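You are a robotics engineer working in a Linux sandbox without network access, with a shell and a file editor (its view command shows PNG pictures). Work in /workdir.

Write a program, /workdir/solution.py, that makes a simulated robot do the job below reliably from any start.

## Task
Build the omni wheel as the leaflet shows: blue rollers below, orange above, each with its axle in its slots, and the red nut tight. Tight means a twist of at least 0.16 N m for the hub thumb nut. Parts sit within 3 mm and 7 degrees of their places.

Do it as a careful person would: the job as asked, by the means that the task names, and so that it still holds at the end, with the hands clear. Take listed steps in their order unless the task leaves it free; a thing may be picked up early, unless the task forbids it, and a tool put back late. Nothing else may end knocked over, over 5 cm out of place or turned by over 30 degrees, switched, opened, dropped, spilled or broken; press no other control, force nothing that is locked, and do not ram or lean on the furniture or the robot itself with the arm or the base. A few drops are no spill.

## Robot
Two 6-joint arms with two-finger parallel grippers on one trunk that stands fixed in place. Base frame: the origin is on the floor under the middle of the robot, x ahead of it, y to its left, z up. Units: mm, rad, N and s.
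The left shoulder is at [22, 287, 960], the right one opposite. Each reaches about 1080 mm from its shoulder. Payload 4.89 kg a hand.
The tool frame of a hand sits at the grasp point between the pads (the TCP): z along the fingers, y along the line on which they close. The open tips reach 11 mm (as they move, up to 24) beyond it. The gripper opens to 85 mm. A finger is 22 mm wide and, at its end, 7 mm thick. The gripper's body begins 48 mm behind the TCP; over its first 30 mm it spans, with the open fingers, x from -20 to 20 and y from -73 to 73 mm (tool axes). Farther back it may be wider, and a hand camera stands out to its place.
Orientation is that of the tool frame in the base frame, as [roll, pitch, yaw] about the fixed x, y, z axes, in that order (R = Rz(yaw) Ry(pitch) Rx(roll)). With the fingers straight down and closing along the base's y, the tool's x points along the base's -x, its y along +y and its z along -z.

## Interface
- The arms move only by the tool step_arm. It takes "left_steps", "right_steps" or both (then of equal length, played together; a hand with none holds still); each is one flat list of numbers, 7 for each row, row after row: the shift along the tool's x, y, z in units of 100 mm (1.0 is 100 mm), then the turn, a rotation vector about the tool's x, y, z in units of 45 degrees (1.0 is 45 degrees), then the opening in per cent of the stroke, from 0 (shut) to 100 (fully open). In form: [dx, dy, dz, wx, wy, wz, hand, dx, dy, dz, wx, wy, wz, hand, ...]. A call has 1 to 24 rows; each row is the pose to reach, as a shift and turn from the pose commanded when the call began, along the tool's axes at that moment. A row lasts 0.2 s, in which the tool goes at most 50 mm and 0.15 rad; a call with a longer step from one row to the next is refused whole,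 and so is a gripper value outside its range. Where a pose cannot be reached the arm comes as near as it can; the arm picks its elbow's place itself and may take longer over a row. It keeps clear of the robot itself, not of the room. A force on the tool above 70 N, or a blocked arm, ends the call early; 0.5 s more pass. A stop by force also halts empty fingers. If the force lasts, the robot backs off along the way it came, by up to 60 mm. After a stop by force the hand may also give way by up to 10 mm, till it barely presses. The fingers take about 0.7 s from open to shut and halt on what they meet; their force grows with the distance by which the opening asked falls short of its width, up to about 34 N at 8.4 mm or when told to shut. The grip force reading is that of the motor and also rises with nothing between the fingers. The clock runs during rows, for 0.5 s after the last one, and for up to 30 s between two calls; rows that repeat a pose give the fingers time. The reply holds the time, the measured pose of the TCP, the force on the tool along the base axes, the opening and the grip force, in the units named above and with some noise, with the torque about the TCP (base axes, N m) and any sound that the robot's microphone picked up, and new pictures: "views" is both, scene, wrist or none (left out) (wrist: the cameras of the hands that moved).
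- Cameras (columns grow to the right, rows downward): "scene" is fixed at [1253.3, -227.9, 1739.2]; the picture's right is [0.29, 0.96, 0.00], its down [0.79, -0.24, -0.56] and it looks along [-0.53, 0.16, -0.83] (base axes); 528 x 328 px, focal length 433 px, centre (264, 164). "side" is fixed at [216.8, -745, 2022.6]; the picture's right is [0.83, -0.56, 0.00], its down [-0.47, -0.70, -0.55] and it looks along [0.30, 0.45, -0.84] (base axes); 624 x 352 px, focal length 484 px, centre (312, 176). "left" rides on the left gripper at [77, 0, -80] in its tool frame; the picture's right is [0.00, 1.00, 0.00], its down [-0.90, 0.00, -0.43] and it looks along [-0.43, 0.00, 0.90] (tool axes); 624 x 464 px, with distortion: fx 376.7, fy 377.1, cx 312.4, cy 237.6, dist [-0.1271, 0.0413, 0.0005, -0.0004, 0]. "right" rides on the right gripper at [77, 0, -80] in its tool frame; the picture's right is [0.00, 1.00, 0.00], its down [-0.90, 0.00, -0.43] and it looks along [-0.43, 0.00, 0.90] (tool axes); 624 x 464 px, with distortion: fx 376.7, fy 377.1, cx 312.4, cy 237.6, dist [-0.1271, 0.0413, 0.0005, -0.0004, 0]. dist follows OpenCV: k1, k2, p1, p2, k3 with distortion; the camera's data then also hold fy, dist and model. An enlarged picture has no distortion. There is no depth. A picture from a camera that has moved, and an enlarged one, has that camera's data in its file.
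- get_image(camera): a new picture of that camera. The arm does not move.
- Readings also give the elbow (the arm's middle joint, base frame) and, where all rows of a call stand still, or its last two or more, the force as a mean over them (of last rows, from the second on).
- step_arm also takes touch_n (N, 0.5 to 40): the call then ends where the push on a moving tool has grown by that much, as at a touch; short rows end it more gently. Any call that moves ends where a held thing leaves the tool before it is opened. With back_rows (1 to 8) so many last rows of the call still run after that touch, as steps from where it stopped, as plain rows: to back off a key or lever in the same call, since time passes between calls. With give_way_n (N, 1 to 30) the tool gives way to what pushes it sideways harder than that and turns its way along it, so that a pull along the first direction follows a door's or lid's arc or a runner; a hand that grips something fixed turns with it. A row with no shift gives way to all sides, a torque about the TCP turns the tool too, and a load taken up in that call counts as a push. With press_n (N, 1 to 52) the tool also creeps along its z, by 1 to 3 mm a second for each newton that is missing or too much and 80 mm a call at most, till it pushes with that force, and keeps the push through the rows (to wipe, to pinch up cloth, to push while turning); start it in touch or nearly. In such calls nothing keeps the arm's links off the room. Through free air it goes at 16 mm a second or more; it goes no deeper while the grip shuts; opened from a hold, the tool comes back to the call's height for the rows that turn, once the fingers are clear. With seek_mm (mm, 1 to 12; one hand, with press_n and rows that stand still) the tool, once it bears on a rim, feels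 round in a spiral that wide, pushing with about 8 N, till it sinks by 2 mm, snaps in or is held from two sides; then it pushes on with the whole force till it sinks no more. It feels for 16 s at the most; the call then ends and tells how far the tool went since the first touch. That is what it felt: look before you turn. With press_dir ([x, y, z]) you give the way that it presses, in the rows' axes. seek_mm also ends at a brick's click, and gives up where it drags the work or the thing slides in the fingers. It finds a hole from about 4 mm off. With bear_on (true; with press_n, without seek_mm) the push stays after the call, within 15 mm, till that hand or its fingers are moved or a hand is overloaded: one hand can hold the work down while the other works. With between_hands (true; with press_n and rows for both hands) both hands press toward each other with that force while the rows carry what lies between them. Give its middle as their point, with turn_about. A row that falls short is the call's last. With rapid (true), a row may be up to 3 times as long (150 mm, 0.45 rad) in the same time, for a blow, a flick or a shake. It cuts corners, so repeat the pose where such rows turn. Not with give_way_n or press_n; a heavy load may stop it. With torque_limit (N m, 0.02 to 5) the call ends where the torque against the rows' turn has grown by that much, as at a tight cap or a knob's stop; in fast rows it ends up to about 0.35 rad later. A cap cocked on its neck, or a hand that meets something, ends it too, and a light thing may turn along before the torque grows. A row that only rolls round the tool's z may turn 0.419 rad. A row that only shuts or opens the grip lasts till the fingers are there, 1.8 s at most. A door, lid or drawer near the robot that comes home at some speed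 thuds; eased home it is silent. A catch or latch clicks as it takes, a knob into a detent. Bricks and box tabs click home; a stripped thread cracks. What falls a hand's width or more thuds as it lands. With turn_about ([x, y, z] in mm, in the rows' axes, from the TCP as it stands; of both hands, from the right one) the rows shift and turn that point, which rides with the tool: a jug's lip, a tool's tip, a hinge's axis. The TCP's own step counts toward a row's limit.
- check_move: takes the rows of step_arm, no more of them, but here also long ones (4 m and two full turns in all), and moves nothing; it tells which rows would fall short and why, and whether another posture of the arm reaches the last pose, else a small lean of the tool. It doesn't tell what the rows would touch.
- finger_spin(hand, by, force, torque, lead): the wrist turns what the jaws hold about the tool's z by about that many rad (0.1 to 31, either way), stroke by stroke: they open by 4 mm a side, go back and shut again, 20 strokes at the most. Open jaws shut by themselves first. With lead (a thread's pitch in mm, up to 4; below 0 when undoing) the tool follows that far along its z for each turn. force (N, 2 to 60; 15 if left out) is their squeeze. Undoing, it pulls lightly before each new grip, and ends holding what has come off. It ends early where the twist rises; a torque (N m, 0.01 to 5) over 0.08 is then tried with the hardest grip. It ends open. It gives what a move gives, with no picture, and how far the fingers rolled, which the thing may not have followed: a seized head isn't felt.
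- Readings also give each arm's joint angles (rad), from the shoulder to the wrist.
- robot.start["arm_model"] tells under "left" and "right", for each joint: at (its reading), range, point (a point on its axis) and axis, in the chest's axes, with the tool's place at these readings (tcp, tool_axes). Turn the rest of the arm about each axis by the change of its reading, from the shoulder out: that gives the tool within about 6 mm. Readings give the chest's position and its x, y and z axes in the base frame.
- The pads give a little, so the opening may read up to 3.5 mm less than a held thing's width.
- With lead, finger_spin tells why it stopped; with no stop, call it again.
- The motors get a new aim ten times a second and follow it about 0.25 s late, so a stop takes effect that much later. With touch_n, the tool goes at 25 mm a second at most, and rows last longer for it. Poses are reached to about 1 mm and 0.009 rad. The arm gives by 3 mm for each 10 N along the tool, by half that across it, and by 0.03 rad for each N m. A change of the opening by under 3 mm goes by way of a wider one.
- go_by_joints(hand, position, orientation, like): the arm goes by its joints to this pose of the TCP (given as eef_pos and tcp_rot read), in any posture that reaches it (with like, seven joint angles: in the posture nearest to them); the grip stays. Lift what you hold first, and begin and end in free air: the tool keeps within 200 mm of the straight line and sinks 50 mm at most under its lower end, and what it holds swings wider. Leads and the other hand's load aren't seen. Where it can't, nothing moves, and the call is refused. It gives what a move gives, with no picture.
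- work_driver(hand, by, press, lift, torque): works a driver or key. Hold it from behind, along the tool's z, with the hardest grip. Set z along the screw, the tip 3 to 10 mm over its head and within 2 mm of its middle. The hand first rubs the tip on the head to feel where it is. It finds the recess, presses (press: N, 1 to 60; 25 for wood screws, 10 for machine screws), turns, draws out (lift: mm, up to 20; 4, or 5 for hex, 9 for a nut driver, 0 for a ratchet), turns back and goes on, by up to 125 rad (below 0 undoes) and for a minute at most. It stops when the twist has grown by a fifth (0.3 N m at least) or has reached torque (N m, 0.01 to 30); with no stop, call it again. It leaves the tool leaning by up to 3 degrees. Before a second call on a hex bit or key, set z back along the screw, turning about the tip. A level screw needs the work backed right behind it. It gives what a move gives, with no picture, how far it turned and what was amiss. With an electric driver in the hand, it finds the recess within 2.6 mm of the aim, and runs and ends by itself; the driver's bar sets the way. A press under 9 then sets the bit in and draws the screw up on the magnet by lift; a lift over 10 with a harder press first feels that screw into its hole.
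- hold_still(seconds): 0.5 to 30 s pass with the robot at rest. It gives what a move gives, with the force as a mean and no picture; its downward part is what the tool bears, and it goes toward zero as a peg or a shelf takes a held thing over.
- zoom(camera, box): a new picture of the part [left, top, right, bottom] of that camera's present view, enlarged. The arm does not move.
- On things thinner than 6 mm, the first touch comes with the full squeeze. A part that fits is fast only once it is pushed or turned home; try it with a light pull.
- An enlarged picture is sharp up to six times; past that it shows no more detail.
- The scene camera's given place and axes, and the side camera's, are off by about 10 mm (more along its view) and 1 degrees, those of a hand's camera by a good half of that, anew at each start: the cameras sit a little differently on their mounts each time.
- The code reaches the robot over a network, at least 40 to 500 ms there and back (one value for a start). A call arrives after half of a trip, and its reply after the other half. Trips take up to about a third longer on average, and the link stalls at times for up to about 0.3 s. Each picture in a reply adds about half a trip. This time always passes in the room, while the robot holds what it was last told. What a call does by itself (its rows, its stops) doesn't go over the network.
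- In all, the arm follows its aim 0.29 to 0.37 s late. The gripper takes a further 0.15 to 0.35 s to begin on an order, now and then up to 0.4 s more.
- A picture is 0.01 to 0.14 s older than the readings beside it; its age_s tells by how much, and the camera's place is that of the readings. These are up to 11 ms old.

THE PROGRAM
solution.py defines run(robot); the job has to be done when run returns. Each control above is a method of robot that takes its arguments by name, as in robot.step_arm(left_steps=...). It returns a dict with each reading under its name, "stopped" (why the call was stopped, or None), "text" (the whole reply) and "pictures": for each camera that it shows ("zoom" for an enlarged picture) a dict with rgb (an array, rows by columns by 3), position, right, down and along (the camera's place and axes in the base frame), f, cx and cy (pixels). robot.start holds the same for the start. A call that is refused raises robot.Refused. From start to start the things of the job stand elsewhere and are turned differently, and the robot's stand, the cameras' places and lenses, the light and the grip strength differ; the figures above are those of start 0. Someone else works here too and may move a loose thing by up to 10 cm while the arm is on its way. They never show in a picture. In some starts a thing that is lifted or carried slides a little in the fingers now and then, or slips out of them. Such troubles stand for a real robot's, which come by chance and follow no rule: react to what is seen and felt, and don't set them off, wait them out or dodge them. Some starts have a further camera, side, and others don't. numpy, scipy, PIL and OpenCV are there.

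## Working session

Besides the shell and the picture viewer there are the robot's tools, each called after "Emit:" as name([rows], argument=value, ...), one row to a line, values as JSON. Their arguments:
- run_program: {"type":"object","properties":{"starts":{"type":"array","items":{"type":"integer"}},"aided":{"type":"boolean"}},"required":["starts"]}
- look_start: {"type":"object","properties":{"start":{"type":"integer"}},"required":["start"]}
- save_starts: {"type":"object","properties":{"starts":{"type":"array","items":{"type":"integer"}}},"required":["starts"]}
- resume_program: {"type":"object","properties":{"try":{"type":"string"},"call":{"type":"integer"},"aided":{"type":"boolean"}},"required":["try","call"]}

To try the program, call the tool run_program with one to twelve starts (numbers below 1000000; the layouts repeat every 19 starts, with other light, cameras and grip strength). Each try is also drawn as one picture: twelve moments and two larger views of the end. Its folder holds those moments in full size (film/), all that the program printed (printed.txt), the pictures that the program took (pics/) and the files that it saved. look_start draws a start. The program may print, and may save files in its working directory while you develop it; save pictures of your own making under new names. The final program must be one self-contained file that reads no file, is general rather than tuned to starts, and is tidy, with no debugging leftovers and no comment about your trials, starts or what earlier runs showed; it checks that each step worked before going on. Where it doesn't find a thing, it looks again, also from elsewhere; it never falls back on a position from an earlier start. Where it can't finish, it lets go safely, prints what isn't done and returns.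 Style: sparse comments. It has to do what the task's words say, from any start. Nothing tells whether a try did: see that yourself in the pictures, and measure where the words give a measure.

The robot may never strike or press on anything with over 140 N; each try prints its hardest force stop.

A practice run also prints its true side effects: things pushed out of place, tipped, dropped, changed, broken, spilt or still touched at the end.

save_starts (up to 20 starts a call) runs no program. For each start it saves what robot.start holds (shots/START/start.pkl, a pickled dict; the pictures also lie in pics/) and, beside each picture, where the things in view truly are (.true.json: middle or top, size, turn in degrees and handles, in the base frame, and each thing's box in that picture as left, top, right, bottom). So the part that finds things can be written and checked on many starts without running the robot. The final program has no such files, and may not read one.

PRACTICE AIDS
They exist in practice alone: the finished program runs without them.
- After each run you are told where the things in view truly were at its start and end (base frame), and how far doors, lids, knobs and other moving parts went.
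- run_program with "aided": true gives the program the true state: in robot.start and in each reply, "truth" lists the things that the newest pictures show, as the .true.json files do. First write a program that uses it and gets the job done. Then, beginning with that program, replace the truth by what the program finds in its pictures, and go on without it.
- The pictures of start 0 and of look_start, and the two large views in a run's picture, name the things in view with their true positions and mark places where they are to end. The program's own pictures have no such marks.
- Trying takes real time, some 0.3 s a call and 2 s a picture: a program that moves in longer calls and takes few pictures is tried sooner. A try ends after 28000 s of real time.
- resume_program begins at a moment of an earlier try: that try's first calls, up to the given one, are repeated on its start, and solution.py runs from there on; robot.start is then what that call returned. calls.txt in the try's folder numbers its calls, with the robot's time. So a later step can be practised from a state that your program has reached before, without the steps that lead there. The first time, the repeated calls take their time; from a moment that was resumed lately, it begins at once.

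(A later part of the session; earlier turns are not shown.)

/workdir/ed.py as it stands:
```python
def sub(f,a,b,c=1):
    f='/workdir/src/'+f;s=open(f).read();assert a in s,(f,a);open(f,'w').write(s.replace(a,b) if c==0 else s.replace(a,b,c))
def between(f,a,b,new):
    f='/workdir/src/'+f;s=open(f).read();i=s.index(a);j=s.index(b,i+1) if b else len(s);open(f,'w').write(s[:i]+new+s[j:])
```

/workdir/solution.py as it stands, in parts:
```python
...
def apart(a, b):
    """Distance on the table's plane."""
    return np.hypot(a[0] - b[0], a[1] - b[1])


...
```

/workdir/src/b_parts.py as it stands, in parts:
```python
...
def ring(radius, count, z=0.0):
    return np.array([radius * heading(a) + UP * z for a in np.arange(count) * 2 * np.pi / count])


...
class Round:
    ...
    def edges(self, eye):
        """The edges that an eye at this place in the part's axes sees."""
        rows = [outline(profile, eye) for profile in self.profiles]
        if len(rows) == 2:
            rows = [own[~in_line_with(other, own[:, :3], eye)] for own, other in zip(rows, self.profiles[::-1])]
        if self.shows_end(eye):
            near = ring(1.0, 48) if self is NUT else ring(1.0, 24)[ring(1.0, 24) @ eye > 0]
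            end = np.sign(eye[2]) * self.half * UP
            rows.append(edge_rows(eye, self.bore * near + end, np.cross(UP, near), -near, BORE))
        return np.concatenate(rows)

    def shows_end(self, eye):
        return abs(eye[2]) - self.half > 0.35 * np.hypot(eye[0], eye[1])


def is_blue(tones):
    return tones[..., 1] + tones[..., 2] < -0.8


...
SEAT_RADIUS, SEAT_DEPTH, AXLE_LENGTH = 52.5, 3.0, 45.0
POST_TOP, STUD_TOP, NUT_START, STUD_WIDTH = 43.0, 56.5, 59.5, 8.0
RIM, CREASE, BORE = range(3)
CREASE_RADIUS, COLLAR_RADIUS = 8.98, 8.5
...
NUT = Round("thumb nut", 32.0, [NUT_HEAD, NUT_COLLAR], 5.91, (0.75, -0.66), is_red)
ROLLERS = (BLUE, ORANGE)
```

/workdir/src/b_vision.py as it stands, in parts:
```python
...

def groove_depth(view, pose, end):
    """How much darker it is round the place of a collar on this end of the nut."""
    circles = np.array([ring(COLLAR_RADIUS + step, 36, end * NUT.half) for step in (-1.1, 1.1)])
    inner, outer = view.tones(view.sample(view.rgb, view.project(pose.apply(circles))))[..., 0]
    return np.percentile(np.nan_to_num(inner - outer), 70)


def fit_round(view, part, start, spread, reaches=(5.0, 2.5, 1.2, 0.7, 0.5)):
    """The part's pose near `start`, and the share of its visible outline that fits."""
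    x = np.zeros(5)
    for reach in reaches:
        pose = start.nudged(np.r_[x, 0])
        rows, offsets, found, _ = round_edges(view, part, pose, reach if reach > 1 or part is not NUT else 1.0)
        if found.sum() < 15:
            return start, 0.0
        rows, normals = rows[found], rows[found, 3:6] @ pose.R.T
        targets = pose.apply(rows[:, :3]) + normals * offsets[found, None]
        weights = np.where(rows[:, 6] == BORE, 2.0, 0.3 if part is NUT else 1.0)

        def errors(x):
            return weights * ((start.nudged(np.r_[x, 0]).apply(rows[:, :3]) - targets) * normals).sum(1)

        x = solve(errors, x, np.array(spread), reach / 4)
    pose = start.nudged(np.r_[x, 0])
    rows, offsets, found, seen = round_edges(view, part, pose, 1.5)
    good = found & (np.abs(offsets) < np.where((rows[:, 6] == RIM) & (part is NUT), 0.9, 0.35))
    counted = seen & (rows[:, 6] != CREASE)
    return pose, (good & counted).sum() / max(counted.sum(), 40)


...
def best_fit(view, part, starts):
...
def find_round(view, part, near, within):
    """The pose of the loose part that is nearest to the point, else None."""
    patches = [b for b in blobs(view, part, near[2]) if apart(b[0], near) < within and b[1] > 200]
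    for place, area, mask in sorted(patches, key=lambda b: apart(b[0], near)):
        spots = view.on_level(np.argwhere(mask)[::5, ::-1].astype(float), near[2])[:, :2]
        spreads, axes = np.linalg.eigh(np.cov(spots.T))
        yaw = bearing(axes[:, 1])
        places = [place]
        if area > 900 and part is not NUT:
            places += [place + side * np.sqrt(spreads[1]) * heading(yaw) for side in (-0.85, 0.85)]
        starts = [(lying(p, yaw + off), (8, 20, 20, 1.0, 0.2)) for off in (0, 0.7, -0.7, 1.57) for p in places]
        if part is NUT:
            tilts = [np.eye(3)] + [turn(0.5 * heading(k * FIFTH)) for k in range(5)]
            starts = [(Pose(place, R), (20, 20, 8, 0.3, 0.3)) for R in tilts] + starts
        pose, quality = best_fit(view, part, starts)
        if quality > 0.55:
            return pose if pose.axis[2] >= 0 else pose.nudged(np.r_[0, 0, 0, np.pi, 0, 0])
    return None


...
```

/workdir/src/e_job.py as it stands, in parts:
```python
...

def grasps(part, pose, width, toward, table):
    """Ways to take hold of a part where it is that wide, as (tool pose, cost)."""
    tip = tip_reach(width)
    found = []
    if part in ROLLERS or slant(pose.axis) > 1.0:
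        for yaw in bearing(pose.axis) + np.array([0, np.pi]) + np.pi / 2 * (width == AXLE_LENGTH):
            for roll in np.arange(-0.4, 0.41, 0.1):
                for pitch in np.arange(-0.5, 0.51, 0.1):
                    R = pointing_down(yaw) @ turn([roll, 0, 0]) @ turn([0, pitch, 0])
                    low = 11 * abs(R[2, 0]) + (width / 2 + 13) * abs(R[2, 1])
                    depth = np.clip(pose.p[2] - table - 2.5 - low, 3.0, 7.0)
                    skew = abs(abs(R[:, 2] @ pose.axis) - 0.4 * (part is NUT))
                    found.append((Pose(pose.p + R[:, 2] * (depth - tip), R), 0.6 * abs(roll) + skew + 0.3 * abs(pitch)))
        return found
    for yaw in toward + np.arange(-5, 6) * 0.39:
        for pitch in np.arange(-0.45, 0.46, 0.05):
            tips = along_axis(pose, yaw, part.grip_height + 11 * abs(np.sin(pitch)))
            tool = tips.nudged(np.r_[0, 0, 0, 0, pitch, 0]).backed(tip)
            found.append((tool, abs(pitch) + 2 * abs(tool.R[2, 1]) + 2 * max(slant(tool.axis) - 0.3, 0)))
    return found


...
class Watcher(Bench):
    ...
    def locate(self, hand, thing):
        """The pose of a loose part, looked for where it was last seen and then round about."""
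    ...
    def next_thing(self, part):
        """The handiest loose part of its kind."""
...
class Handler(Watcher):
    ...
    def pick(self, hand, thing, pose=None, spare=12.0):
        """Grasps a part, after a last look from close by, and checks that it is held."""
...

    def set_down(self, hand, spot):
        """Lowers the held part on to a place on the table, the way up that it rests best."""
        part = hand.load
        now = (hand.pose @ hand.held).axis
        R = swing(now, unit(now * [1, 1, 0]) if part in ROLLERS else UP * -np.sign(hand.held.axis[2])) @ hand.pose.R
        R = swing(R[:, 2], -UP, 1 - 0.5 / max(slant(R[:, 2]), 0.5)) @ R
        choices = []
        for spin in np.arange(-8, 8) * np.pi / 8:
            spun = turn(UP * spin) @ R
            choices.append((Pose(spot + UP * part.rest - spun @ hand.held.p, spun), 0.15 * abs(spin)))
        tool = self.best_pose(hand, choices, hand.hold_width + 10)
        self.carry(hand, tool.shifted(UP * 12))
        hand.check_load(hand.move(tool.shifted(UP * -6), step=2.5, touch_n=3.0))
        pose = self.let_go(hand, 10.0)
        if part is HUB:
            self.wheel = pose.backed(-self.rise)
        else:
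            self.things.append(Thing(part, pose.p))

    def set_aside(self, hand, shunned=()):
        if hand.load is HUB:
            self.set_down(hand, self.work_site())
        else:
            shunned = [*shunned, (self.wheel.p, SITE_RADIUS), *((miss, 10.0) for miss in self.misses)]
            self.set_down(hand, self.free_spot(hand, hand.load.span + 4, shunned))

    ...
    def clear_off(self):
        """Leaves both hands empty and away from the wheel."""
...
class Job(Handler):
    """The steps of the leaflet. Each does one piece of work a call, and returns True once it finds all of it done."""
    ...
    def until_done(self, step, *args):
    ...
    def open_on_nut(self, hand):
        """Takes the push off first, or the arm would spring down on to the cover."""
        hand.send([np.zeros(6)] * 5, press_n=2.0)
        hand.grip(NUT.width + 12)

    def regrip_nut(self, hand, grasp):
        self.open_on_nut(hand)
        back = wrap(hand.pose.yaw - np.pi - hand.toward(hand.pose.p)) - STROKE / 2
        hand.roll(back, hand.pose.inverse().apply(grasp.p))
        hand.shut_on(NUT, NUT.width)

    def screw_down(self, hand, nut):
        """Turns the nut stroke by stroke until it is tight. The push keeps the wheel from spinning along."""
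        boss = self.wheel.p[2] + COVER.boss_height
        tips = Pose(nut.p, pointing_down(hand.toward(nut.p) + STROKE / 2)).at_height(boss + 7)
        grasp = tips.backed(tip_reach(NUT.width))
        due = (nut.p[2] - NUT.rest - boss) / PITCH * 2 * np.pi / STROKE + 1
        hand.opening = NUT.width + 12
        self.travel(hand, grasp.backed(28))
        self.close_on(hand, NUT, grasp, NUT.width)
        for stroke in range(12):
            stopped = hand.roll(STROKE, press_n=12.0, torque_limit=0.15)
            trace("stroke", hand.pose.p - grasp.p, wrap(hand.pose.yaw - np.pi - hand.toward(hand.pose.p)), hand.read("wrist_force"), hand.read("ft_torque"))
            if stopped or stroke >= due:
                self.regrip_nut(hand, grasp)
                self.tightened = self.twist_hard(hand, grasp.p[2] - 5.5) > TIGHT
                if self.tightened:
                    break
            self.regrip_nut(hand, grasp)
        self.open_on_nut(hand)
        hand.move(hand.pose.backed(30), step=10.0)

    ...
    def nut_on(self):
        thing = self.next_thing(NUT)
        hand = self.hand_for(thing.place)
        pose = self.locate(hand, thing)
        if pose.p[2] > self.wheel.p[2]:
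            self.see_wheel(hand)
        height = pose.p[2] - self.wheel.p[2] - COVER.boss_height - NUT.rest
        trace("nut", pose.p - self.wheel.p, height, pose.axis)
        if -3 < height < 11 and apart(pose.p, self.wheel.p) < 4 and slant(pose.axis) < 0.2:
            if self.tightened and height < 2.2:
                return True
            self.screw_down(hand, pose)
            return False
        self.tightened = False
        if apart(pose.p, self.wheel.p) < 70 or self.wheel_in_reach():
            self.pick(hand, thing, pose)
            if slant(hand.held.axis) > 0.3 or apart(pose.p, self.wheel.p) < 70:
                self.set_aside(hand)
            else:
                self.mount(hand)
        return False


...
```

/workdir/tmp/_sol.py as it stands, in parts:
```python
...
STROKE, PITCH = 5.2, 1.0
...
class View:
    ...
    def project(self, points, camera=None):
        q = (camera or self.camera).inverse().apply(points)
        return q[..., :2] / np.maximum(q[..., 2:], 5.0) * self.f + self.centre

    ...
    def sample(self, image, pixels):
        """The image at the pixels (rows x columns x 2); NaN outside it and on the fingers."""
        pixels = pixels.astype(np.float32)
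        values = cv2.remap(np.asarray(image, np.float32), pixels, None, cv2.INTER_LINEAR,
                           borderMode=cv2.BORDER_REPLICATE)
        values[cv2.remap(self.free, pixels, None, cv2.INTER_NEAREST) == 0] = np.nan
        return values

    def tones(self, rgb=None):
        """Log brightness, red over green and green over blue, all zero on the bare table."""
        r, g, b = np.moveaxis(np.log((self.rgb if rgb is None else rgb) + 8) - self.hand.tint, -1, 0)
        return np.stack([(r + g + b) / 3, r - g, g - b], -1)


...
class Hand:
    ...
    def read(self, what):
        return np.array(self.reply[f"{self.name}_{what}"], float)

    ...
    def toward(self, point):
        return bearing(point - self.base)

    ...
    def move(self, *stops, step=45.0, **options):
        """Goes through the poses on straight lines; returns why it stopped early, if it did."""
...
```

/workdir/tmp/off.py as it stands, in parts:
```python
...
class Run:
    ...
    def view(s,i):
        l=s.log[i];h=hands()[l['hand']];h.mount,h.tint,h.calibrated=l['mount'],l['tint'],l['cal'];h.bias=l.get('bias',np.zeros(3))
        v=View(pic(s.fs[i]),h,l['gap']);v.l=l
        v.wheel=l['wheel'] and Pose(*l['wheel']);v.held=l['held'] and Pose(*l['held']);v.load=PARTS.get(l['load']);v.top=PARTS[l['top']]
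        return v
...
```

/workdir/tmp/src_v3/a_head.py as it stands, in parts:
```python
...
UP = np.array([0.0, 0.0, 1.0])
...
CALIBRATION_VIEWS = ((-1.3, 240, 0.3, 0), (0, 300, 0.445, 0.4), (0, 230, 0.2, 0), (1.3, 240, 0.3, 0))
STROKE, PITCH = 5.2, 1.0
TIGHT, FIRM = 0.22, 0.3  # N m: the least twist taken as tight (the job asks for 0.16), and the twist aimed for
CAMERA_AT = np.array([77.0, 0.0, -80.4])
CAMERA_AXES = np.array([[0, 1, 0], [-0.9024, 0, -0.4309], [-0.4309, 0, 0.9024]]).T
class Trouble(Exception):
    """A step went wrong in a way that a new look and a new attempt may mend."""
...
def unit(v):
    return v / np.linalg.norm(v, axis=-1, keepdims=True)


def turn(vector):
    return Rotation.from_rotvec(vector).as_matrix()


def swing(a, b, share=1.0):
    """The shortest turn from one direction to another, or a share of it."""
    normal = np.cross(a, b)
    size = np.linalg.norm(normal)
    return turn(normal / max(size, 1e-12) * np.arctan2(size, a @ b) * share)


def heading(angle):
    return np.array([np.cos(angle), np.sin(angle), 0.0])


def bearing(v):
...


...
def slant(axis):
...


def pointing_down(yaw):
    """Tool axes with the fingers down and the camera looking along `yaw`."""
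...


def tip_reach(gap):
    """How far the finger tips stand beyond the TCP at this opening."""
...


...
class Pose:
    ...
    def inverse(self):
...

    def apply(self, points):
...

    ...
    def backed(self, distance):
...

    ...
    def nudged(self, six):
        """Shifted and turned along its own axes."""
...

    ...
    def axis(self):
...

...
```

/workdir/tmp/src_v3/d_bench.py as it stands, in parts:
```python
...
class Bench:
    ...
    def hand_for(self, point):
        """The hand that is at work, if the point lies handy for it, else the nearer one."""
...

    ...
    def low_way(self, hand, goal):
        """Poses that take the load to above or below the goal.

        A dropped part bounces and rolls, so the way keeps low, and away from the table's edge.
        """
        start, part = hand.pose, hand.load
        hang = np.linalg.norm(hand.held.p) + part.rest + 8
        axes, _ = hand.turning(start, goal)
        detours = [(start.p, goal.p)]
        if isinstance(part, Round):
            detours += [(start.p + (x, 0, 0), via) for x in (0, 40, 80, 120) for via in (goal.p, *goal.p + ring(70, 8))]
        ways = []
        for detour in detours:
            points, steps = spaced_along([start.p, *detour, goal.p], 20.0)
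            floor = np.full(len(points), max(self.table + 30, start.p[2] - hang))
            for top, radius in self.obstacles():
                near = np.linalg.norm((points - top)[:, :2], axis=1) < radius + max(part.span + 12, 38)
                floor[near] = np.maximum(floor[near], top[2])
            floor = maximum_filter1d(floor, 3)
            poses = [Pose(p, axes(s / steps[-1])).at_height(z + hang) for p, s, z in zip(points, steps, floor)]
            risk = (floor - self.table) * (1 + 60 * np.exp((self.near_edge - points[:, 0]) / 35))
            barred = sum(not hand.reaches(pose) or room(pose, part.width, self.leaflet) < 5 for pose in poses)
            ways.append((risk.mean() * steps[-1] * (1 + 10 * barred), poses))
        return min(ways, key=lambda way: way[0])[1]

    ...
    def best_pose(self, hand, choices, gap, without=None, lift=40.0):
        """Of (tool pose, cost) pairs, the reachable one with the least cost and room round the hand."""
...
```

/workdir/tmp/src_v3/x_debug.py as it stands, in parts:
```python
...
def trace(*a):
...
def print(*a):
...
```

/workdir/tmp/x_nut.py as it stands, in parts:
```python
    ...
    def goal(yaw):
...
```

```bash
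cd /workdir; for d in runs/01[4578]_start*; do grep " mount " $d/trace.txt | tail -1 | sed 's/.*mount \[\([^]]*\)\].*/\1/' | awk '{printf "%s ", $3}'; done; echo
cat > tmp/e1.py <<'EOF'
from ed import *
between('b_vision.py', "def groove_depth(view", "def fit_round(view", '''def wrong_end_shows(view, nut):
    """Whether the picture belies which way round the nut is: a shaded groove surrounds its collar."""
    eye = nut.inverse().apply(view.camera.p)
    if abs(eye[2]) < np.hypot(eye[0], eye[1]):
        return False
    circles = np.array([ring(COLLAR_RADIUS + step, 36, np.sign(eye[2]) * NUT.half) for step in (-1.1, 1.1)])
    inner, outer = view.tones(view.sample(view.rgb, view.project(nut.apply(circles))))[..., 0]
    return (np.percentile(np.nan_to_num(inner - outer), 70) > 0.16) != (eye[2] < 0)


''')
sub('b_vision.py', '''    pose = start.nudged(np.r_[x, 0])
    rows, offsets, found, seen = round_edges''', '''    pose = start.nudged(np.r_[x, 0])
    if part is NUT and wrong_end_shows(view, pose):
        return pose, 0.0
    rows, offsets, found, seen = round_edges''')
sub('b_vision.py', '''            starts = [(Pose(place, R), (20, 20, 8, 0.3, 0.3)) for R in tilts] + starts
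        pose, quality = best_fit(view, part, starts)
        if quality > 0.55:
            return pose if pose.axis[2] >= 0 else pose.nudged(np.r_[0, 0, 0, np.pi, 0, 0])
''', '''            starts = [(Pose(place, R), (20, 20, 8, 0.3, 0.3)) for R in tilts] + starts
            starts = [(start.nudged(np.r_[0, 0, 0, over, 0, 0]), spread) for start, spread in starts for over in (0, np.pi)]
        pose, quality = best_fit(view, part, starts)
        if quality > 0.55:
            return pose
''')
sub('b_parts.py', "        if self.shows_end(eye):\n", "        if abs(eye[2]) - self.half > 0.35 * np.hypot(eye[0], eye[1]):\n")
between('b_parts.py', "\n    def shows_end(self, eye)", "\n\ndef is_blue(", "")
sub('a_head.py', "STROKE, PITCH = 5.2, 1.0\n", "STROKE, PITCH = 5.2, 1.0\nLEANS = (-0.5, 1.0)  # how far the hand can lean over the table, with its camera down and with its camera up\n")
between('e_job.py', "def grasps(part", "    for yaw in toward + np.arange(-5, 6)", '''def lean_to_right(nut_axis):
    """For a nut with this axis in the tool's: the lean at which it is upright, and how far off the hand stays."""
    lean = np.arctan2(nut_axis[0], -nut_axis[2])
    return lean, abs(lean - np.clip(lean, *LEANS))


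def righting_grasps(nut, toward):
    """Grasps on a nut that lies upside down or on its rim, from which the hand can tip it a quarter turn."""
    flat = slant(nut.axis) < 0.15
    # Where the middle of its head lies on the pads, so that their corners clear the table before and after.
    hold = np.array([np.interp(nut.axis[2], (-1, 0), ends) for ends in ((2, -5), (0, 0), (-2, -4))])
    found = []
    for yaw in toward + np.arange(-6, 7) * np.pi / 8 if flat else bearing(nut.axis) + np.array([0, np.pi]):
        for lean in np.arange(-0.5, 0.51, 0.1):
            R = pointing_down(yaw) @ turn([0, lean, 0])
            tool = Pose(nut.p + 2 * nut.axis - R @ hold, R).backed(tip_reach(NUT.width))
            found.append((tool, 0.5 * lean_to_right(nut.axis @ R)[1] + 0.1 * flat * abs(np.cos(yaw - toward))))
    return found


def grasps(part, pose, width, toward, table):
    """Ways to take hold of a part where it is that wide, as (tool pose, cost)."""
    if part is NUT and pose.axis[2] < 0.7:
        return righting_grasps(pose, toward)
    tip = tip_reach(width)
    found = []
    if part in ROLLERS:
        for yaw in bearing(pose.axis) + np.array([0, np.pi]) + np.pi / 2 * (width == AXLE_LENGTH):
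            for roll in np.arange(-0.4, 0.41, 0.1):
                for pitch in np.arange(-0.5, 0.51, 0.1):
                    R = pointing_down(yaw) @ turn([roll, 0, 0]) @ turn([0, pitch, 0])
                    low = 11 * abs(R[2, 0]) + (width / 2 + 13) * abs(R[2, 1])
                    depth = np.clip(pose.p[2] - table - 2.5 - low, 3.0, 7.0)
                    cost = 0.6 * abs(roll) + abs(R[:, 2] @ pose.axis) + 0.3 * abs(pitch)
                    found.append((Pose(pose.p + R[:, 2] * (depth - tip), R), cost))
        return found
''')
between('e_job.py', "    def set_down(self, hand, spot)", "        tool = self.best_pose(hand, choices, hand.hold_width + 10)", '''    def resting_axes(self, hand):
        """Tool axes at which the held part rests best. A nut that cannot be brought upright stands on its rim."""
        if hand.load is NUT:
            lean, short = lean_to_right(hand.held.axis)
            lean -= np.sign(lean) * np.pi / 2 * (short > 0.9)
            return pointing_down(hand.pose.yaw + np.pi) @ turn([0, np.clip(lean, *LEANS), 0])
        now = (hand.pose @ hand.held).axis
        R = swing(now, unit(now * [1, 1, 0]) if hand.load in ROLLERS else UP) @ hand.pose.R
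        return swing(R[:, 2], -UP, 1 - 0.5 / max(slant(R[:, 2]), 0.5)) @ R

    def set_down(self, hand, spot):
        """Lowers the held part on to a place on the table."""
        part, R = hand.load, self.resting_axes(hand)
        rest = -(part.hull @ (R @ hand.held.R)[2]).min()
        choices = []
        for spin in np.arange(-8, 8) * np.pi / 8:
            spun = turn(UP * spin) @ R
            # A hand that leans far does so across the arm's line, which keeps the wrist off the table.
            lengthwise = (slant(R[:, 2]) > 0.6) * abs(spun[:, 2] @ heading(hand.toward(spot)))
            if lengthwise < 0.4:
                choices.append((Pose(spot + UP * rest - spun @ hand.held.p, spun), 0.15 * abs(spin) + 0.5 * lengthwise))
''')
sub('d_bench.py', "hang = np.linalg.norm(hand.held.p) + part.rest + 8\n", "hang = np.linalg.norm(hand.held.p) + part.rest + 8 + 40 * (slant(goal.axis) > 0.6)\n")
sub('e_job.py', "for stroke in range(12):", "for stroke in range(int(due) + 5):")
sub('e_job.py', '''        self.open_on_nut(hand)
        hand.move(hand.pose.backed(30), step=10.0)
''', '''        self.open_on_nut(hand)
        hand.move(hand.pose.backed(30), step=10.0)
        if not self.tightened:
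            raise Trouble("the nut does not come tight")
''')
sub('e_job.py', "and slant(pose.axis) < 0.2:", "and pose.axis[2] > 0.98:")
sub('e_job.py', "if slant(hand.held.axis) > 0.3 or apart", "if hand.held.axis[2] > -0.95 or apart")
EOF
python3 -c "import sys; sys.path.insert(0,'/workdir'); exec(open('tmp/e1.py').read())"
cat > tmp/y_flip.py <<'EOF'
_find = find_round
_FAKE = [False]
def find_round(view, part, near, within):
    pose = _find(view, part, near, within)
    if part is NUT and pose is not None:
        trace('seen nut', pose.p, pose.axis)
        if _FAKE[0]:
            pose = Pose(pose.p + 4 * pose.axis, pose.R).nudged(np.r_[0, 0, 0, np.pi, 0, 0])
    return pose
def run(robot):
    job = Job(robot)
    job.until_done(job.survey)
    def step(goal):
        thing = job.next_thing(NUT)
        hand = job.hand_for(thing.place)
        pose = job.locate(hand, thing)
        if pose.axis[2] > 0.95:
            return True
        job.pick(hand, thing, pose)
        job.set_aside(hand)
        return False
    for fake in (True, False, True, False):
        _FAKE[0] = fake
        job.until_done(step, fake)
    job.clear_off()
EOF
./mk.sh src/x_debug.py tmp/y_flip.py; python3 lint.py
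```

```text
0.74 0.28 0.61 0.01 0.44 -2.43 -0.17 0.78 0.36 1.03 0.12 0.16 1.09 0.64 0.55 0.99 0.42 0.61 0.9 0.4 0.24 -2.34 -0.14 
1698 solution.py
undefined set()
attrs? {'as_matrix', 'from_euler', 'step_arm', 'as_rotvec', 'start', 'extract_stack', 'write', 'Refused', 'x', 'from_matrix', 'from_rotvec', 'zoom'}
unused {'run'} {'__matmul__', '__getattr__'}
global? top self
long [1528, 1614, 1615, 1643, 1654, 1665]
```

Emit:
run_program(starts=[35,37])

```text
start 35: the program ran to its end; ended at 381 s after 162 calls; force stops 0; side effects: none; picture: runs/019_start35/film.png
truly, at the start (base frame, mm): hub plate middle [810.0, 85.0, 776.0], turned -104.0 degrees; black spoke plate middle [893.0, 320.0, 764.0], turned 42.0 degrees; cover plate middle [890.0, -121.0, 758.0], turned -99.0 degrees; blue roller middle [695.0, 548.0, 751.0], turned -143.0 degrees; blue roller middle [680.0, 383.0, 751.0], turned 123.0 degrees; blue roller middle [922.0, -12.0, 750.0], turned -58.0 degrees; blue roller middle [915.0, -323.0, 751.0], turned 84.0 degrees; blue roller middle [774.0, 195.0, 751.0], turned 75.0 degrees; orange roller middle [968.0, 93.0, 751.0], turned 30.0 degrees; orange roller middle [777.0, 513.0, 751.0], turned 135.0 degrees; orange roller middle [683.0, -125.0, 751.0], turned -8.0 degrees; orange roller middle [683.0, 84.0, 751.0], turned 59.0 degrees; orange roller middle [973.0, -274.0, 751.0], turned -175.0 degrees; hub thumb nut middle [686.0, -211.0, 748.0], turned -100.0 degrees; omni spoke board middle [850.0, 358.0, 746.0], turned -90.0 degrees
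truly, at the end (base frame, mm): hub plate middle [810.0, 85.0, 776.0], turned -104.0 degrees; black spoke plate middle [893.0, 320.0, 764.0], turned 42.0 degrees; cover plate middle [890.0, -121.0, 758.0], turned -99.0 degrees; blue roller middle [695.0, 548.0, 751.0], turned -143.0 degrees; blue roller middle [680.0, 383.0, 751.0], turned 123.0 degrees; blue roller middle [922.0, -12.0, 750.0], turned -58.0 degrees; blue roller middle [915.0, -323.0, 751.0], turned 84.0 degrees; blue roller middle [774.0, 195.0, 751.0], turned 75.0 degrees; orange roller middle [968.0, 93.0, 751.0], turned 30.0 degrees; orange roller middle [777.0, 513.0, 751.0], turned 135.0 degrees; orange roller middle [683.0, -125.0, 751.0], turned -8.0 degrees; orange roller middle [683.0, 84.0, 751.0], turned 59.0 degrees; orange roller middle [973.0, -274.0, 751.0], turned -175.0 degrees; hub thumb nut middle [697.0, -322.0, 748.0], turned -68.0 degrees; omni spoke board middle [850.0, 358.0, 746.0], turned -90.0 degrees
[74s] Trying again: trouble with the thumb nut: stopped in row 15 (right hand): the held thing l
[202s] Trying again: trouble with the thumb nut: stopped in row 9 (right hand): the held thing le

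start 37: the program ran to its end; ended at 323 s after 147 calls; force stops 0; side effects: none; picture: runs/019_start37/film.png
truly, at the start (base frame, mm): hub plate middle [774.0, 25.0, 776.0], turned -84.0 degrees; black spoke plate middle [805.0, 408.0, 764.0], turned 97.0 degrees; cover plate middle [769.0, -229.0, 758.0], turned -178.0 degrees; blue roller middle [764.0, 249.0, 759.0], turned 67.0 degrees; blue roller middle [731.0, 164.0, 751.0], turned 144.0 degrees; blue roller middle [904.0, -350.0, 750.0], turned -9.0 degrees; blue roller middle [582.0, -246.0, 751.0], turned -163.0 degrees; blue roller middle [632.0, 494.0, 751.0], turned 39.0 degrees; orange roller middle [796.0, 142.0, 751.0], turned -158.0 degrees; orange roller middle [603.0, 383.0, 751.0], turned 11.0 degrees; orange roller middle [606.0, -4.0, 751.0], turned 86.0 degrees; orange roller middle [658.0, 126.0, 751.0], turned -84.0 degrees; orange roller middle [689.0, -464.0, 751.0], turned -79.0 degrees; hub thumb nut middle [728.0, -336.0, 756.0], turned -128.0 degrees; omni cover board middle [751.0, -230.0, 746.0], turned -86.0 degrees; omni spoke board middle [770.0, 315.0, 746.0], turned -90.0 degrees
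truly, at the end (base frame, mm): hub plate middle [774.0, 25.0, 776.0], turned -84.0 degrees; black spoke plate middle [805.0, 408.0, 764.0], turned 97.0 degrees; cover plate middle [769.0, -229.0, 758.0], turned -178.0 degrees; blue roller middle [764.0, 249.0, 759.0], turned 67.0 degrees; blue roller middle [731.0, 164.0, 751.0], turned 144.0 degrees; blue roller middle [904.0, -350.0, 750.0], turned -9.0 degrees; blue roller middle [582.0, -246.0, 751.0], turned -163.0 degrees; blue roller middle [632.0, 494.0, 751.0], turned 39.0 degrees; orange roller middle [796.0, 142.0, 751.0], turned -158.0 degrees; orange roller middle [603.0, 383.0, 751.0], turned 11.0 degrees; orange roller middle [606.0, -4.0, 751.0], turned 86.0 degrees; orange roller middle [658.0, 126.0, 751.0], turned -84.0 degrees; orange roller middle [689.0, -464.0, 751.0], turned -79.0 degrees; hub thumb nut middle [754.0, -416.0, 748.0], turned -165.0 degrees; omni spoke board middle [770.0, 315.0, 746.0], turned -90.0 degrees; green lead middle [664.0, 711.0, 743.0]
[188s] Trying again: trouble with the thumb nut: stopped in row 9 (right hand): the held thing le
```

```bash
cd /workdir; for s in 35 37; do grep -v "carry\|stock\|pick \|  ! " runs/019_start$s/trace.txt | sed 's/s c[0-9]* / /; s/thumb nut//' | cut -c1-90 | awk '/seen nut/{if(p){p=0;next}p=1} !/seen nut/{p=0} {print}' | head -42; echo; done
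```

```text
[52 p11] # done survey
[59 p12] seen nut [ 685.96 -210.36 749.14] [ 0.01 -0.03 1. ]
[70 p13]   held [ 1.67 0. 18.36] [ 0.48 -0. 0.88] 32.2 tool [ 0.16 -0.45 -0.88]
[70 p13] set_down  [ 698. -324. 740.]
[74 p13] # Trying again: trouble with the : stopped in row 15 (right hand): the held thing
[86 p16] seen nut [ 692.84 -184.44 749.24] [0. 0. 1.]
[95 p17]   held [ 1.16 0. 18.29] [ 0.48 -0. 0.88] 31.6 tool [-0.17 0.45 -0.88]
[95 p17] set_down  [ 698. -324. 740.]
[117 p18] seen nut [ 699.26 -326.98 756.56] [-0.34 0.94 0. ]
[132 p19]   held [-7.9 0. 22.25] [ 0.88 0. -0.48] 31.3 tool [-0.17 0.45 -0.88]
[132 p19] set_down  [ 698. -340. 740.]
[155 p20] seen nut [ 698.82 -342.66 747.99] [ 0.01 0.02 -1. ]
[155 p20] # done step
[156 p21] seen nut [ 698.56 -342.85 748.68] [ 0. -0. -1.]
[168 p22]   held [ 1.86 0. 20.77] [0.49 0. 0.87] 32.0 tool [-0.05 0.48 -0.88]
[168 p22] set_down  [ 698. -352. 740.]
[187 p23] seen nut [ 700.87 -351.87 755.94] [ 0.12 -0.99 -0.01]
[200 p24]   held [-6.81 0. 22.96] [ 0.89 -0. -0.46] 32.0 tool [-0.06 0.48 -0.88]
[200 p24] set_down  [ 702. -368. 740.]
[202 p24] # Trying again: trouble with the : stopped in row 9 (right hand): the held thing
[210 p25] seen nut [ 698.5 -352.12 755.86] [ 0.18 -0.98 -0.01]
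[223 p26]   held [-8.7 0. 20.84] [ 0.89 -0. -0.46] 32.0 tool [-0.09 0.47 -0.88]
[223 p26] set_down  [ 702. -368. 740.]
[245 p27] seen nut [ 702.38 -368.65 748.55] [-0.01 -0.02 1. ]
[245 p27] # done step
[247 p28] seen nut [ 702.73 -368.7 748.59] [-0.01 -0.01 1. ]
[259 p29]   held [ 0.61 0. 20.18] [ 0.48 -0. 0.88] 31.7 tool [ 0.04 -0.48 -0.88]
[259 p29] set_down  [ 702. -360. 740.]
[279 p30] seen nut [ 701.94 -356.44 756.17] [ 0.08 -1. -0.01]
[292 p31]   held [-4.73 0. 20.66] [ 0.87 0. -0.49] 30.6 tool [ 0.04 -0.48 -0.88]
[292 p31] set_down  [ 702. -348. 740.]
[312 p32] seen nut [ 703.3 -344.48 747.92] [ 0.01 0.03 -1. ]
[312 p32] # done step
[314 p33] seen nut [ 703.11 -344.33 748.59] [ 0.01 0.02 -1. ]
[325 p34]   held [ 0.86 0. 18.51] [ 0.48 -0. 0.88] 31.2 tool [ 0.06 -0.47 -0.88]
[325 p34] set_down  [ 702. -336. 740.]
[344 p35] seen nut [ 701.2 -336.27 757.39] [-0.12 0.99 0.01]
[358 p36]   held [-7.06 0. 20.28] [ 0.87 -0. -0.49] 30.7 tool [ 0.06 -0.48 -0.88]
[358 p36] set_down  [ 698. -324. 740.]
[378 p37] seen nut [ 697.65 -321.02 748.6 ] [ 0.01 -0.02 1. ]
[378 p37] # done step

[48 p11] # done survey
[55 p12] seen nut [ 728.45 -336.42 757.76] [-0. -0.02 1. ]
[65 p13]   held [ 0.45 0. 22.51] [0.48 0. 0.88] 31.2 tool [ 0.06 -0.47 -0.88]
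[65 p13] set_down  [ 750. -416. 741.]
[83 p14] seen nut [ 750.26 -411.78 755.96] [ 0.11 -0.99 0. ]
[95 p15]   held [-6.03 0. 20.14] [ 0.88 0.01 -0.47] 31.0 tool [ 0.06 -0.48 -0.88]
[95 p15] set_down  [ 750. -416. 741.]
[113 p16] seen nut [ 750. -416.7 749.42] [ 0.01 -0. -1. ]
[113 p16] # done step
[114 p17] seen nut [ 750.12 -416.76 749.37] [ 0.01 0. -1. ]
[124 p18]   held [ 0.74 0. 18.97] [0.47 0.01 0.88] 31.2 tool [-0. -0.48 -0.88]
[124 p18] set_down  [ 750. -416. 741.]
[142 p19] seen nut [ 745.93 -416.85 756.35] [-0.05 1. -0. ]
[156 p20]   held [-9.05 0. 19.26] [ 0.88 0. -0.48] 31.2 tool [ 0.02 -0.48 -0.88]
[156 p20] set_down  [ 750. -416. 741.]
[174 p21] seen nut [ 750.01 -414.9 749.14] [-0.01 0. 1. ]
[174 p21] # done step
[175 p22] seen nut [ 750.32 -414.85 749.11] [-0.01 0.01 1. ]
[185 p23]   held [-0.31 0. 20.33] [0.48 0. 0.88] 31.5 tool [-0.01 0.49 -0.87]
[185 p23] set_down  [ 754. -424. 741.]
[188 p23] # Trying again: trouble with the : stopped in row 9 (right hand): the held thing
[194 p24] seen nut [ 749.91 -414.74 749.32] [-0.01 -0.03 1. ]
[205 p25]   held [-0.5 0. 18.41] [ 0.48 -0.01 0.88] 31.7 tool [ 0.01 -0.48 -0.88]
[205 p25] set_down  [ 750. -416. 741.]
[225 p26] seen nut [ 752.2 -411.34 755.45] [ 0. -1. 0.01]
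[238 p27]   held [-6.85 0. 22.38] [ 0.88 0. -0.48] 31.0 tool [ 0.01 -0.48 -0.88]
[238 p27] set_down  [ 754. -416. 741.]
[259 p28] seen nut [ 754.33 -414.39 749.4 ] [ 0.02 0.01 -1. ]
[259 p28] # done step
[260 p29] seen nut [ 754.33 -414.5 749.43] [ 0.01 0. -1. ]
[270 p30]   held [ 1.62 0. 21.9 ] [0.48 0.01 0.88] 31.1 tool [ 0. -0.48 -0.88]
[270 p30] set_down  [ 754. -416. 741.]
[288 p31] seen nut [ 754.84 -416.9 756.87] [-0.01 1. 0.01]
[302 p32]   held [-7.17 0. 22.58] [ 0.87 -0. -0.49] 30.8 tool [ 0. -0.48 -0.88]
[302 p32] set_down  [ 754. -416. 741.]
[320 p33] seen nut [ 754.75 -415.64 749.26] [-0.01 -0.01 1. ]
[320 p33] # done step
```

```bash
cd /workdir; cat > tmp/t17.py <<'EOF'
import sys;sys.path.insert(0,'/workdir/tmp')
from off import *
import re
H=[]
for d in sorted(glob.glob('/workdir/runs/01[4578]_start*')):
    if d.endswith('018_start35'): continue
    r=Run(d);tr=open(d+'/trace.txt').read()
    for p,h in re.findall(r'p(\d+)\] nut \[[^]]*\] (\S+)',tr):
        if float(h)<-10: continue
        i=int(p)-1
        while r.log[i]['by'][-2]!='locate': i-=1
        v=r.view(i);pose=find_round(v,NUT,v.l['centre'],30)
        w=r.log[min(int(p)+1,len(r.log)-1)]['wheel'][0]
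        H.append((float(h),pose.p[2]-w[2]-18,apart(pose.p,w),pose.axis[2]))
H=np.array(H)
for sel in (H[:,0]<3,H[:,0]>=3): print(len(H[sel]),H[sel].min(0),np.median(H[sel],0),H[sel].max(0))
EOF
python3 tmp/t17.py; sed -i 's/43.0, 56.5, 59.5, 8.0/43.0, 56.5, 60.4, 8.0/' src/b_parts.py; ./mk.sh src/x_debug.py; python3 lint.py | tail -1; grep -n "^import os" solution.py
```

```text
22 [-1.22  0.17  0.04  1.  ] [-0.45  0.65  0.64  1.  ] [0.46 1.43 2.43 1.  ]
22 [6.58 7.62 0.06 1.  ] [7.01 8.   0.33 1.  ] [7.75 8.66 1.2  1.  ]
1673 solution.py
long [1528, 1614, 1615, 1643, 1654, 1665]
1608:import os, pickle, time, traceback
```

```bash
cd /workdir; cat > tmp/e1.py <<'EOF'
from ed import *
sub('e_job.py', "/ PITCH * 2 * np.pi / STROKE + 1\n", "/ PITCH * 2 * np.pi / STROKE\n")
sub('e_job.py', "if -3 < height < 11 and", "if -2.5 < height < 12.5 and")
sub('e_job.py', "self.tightened and height < 2.2", "self.tightened and height < 3.0")
EOF
python3 -c "import sys; sys.path.insert(0,'/workdir'); exec(open('tmp/e1.py').read())"; ./mk.sh src/x_debug.py
```

```text
1673 solution.py
```

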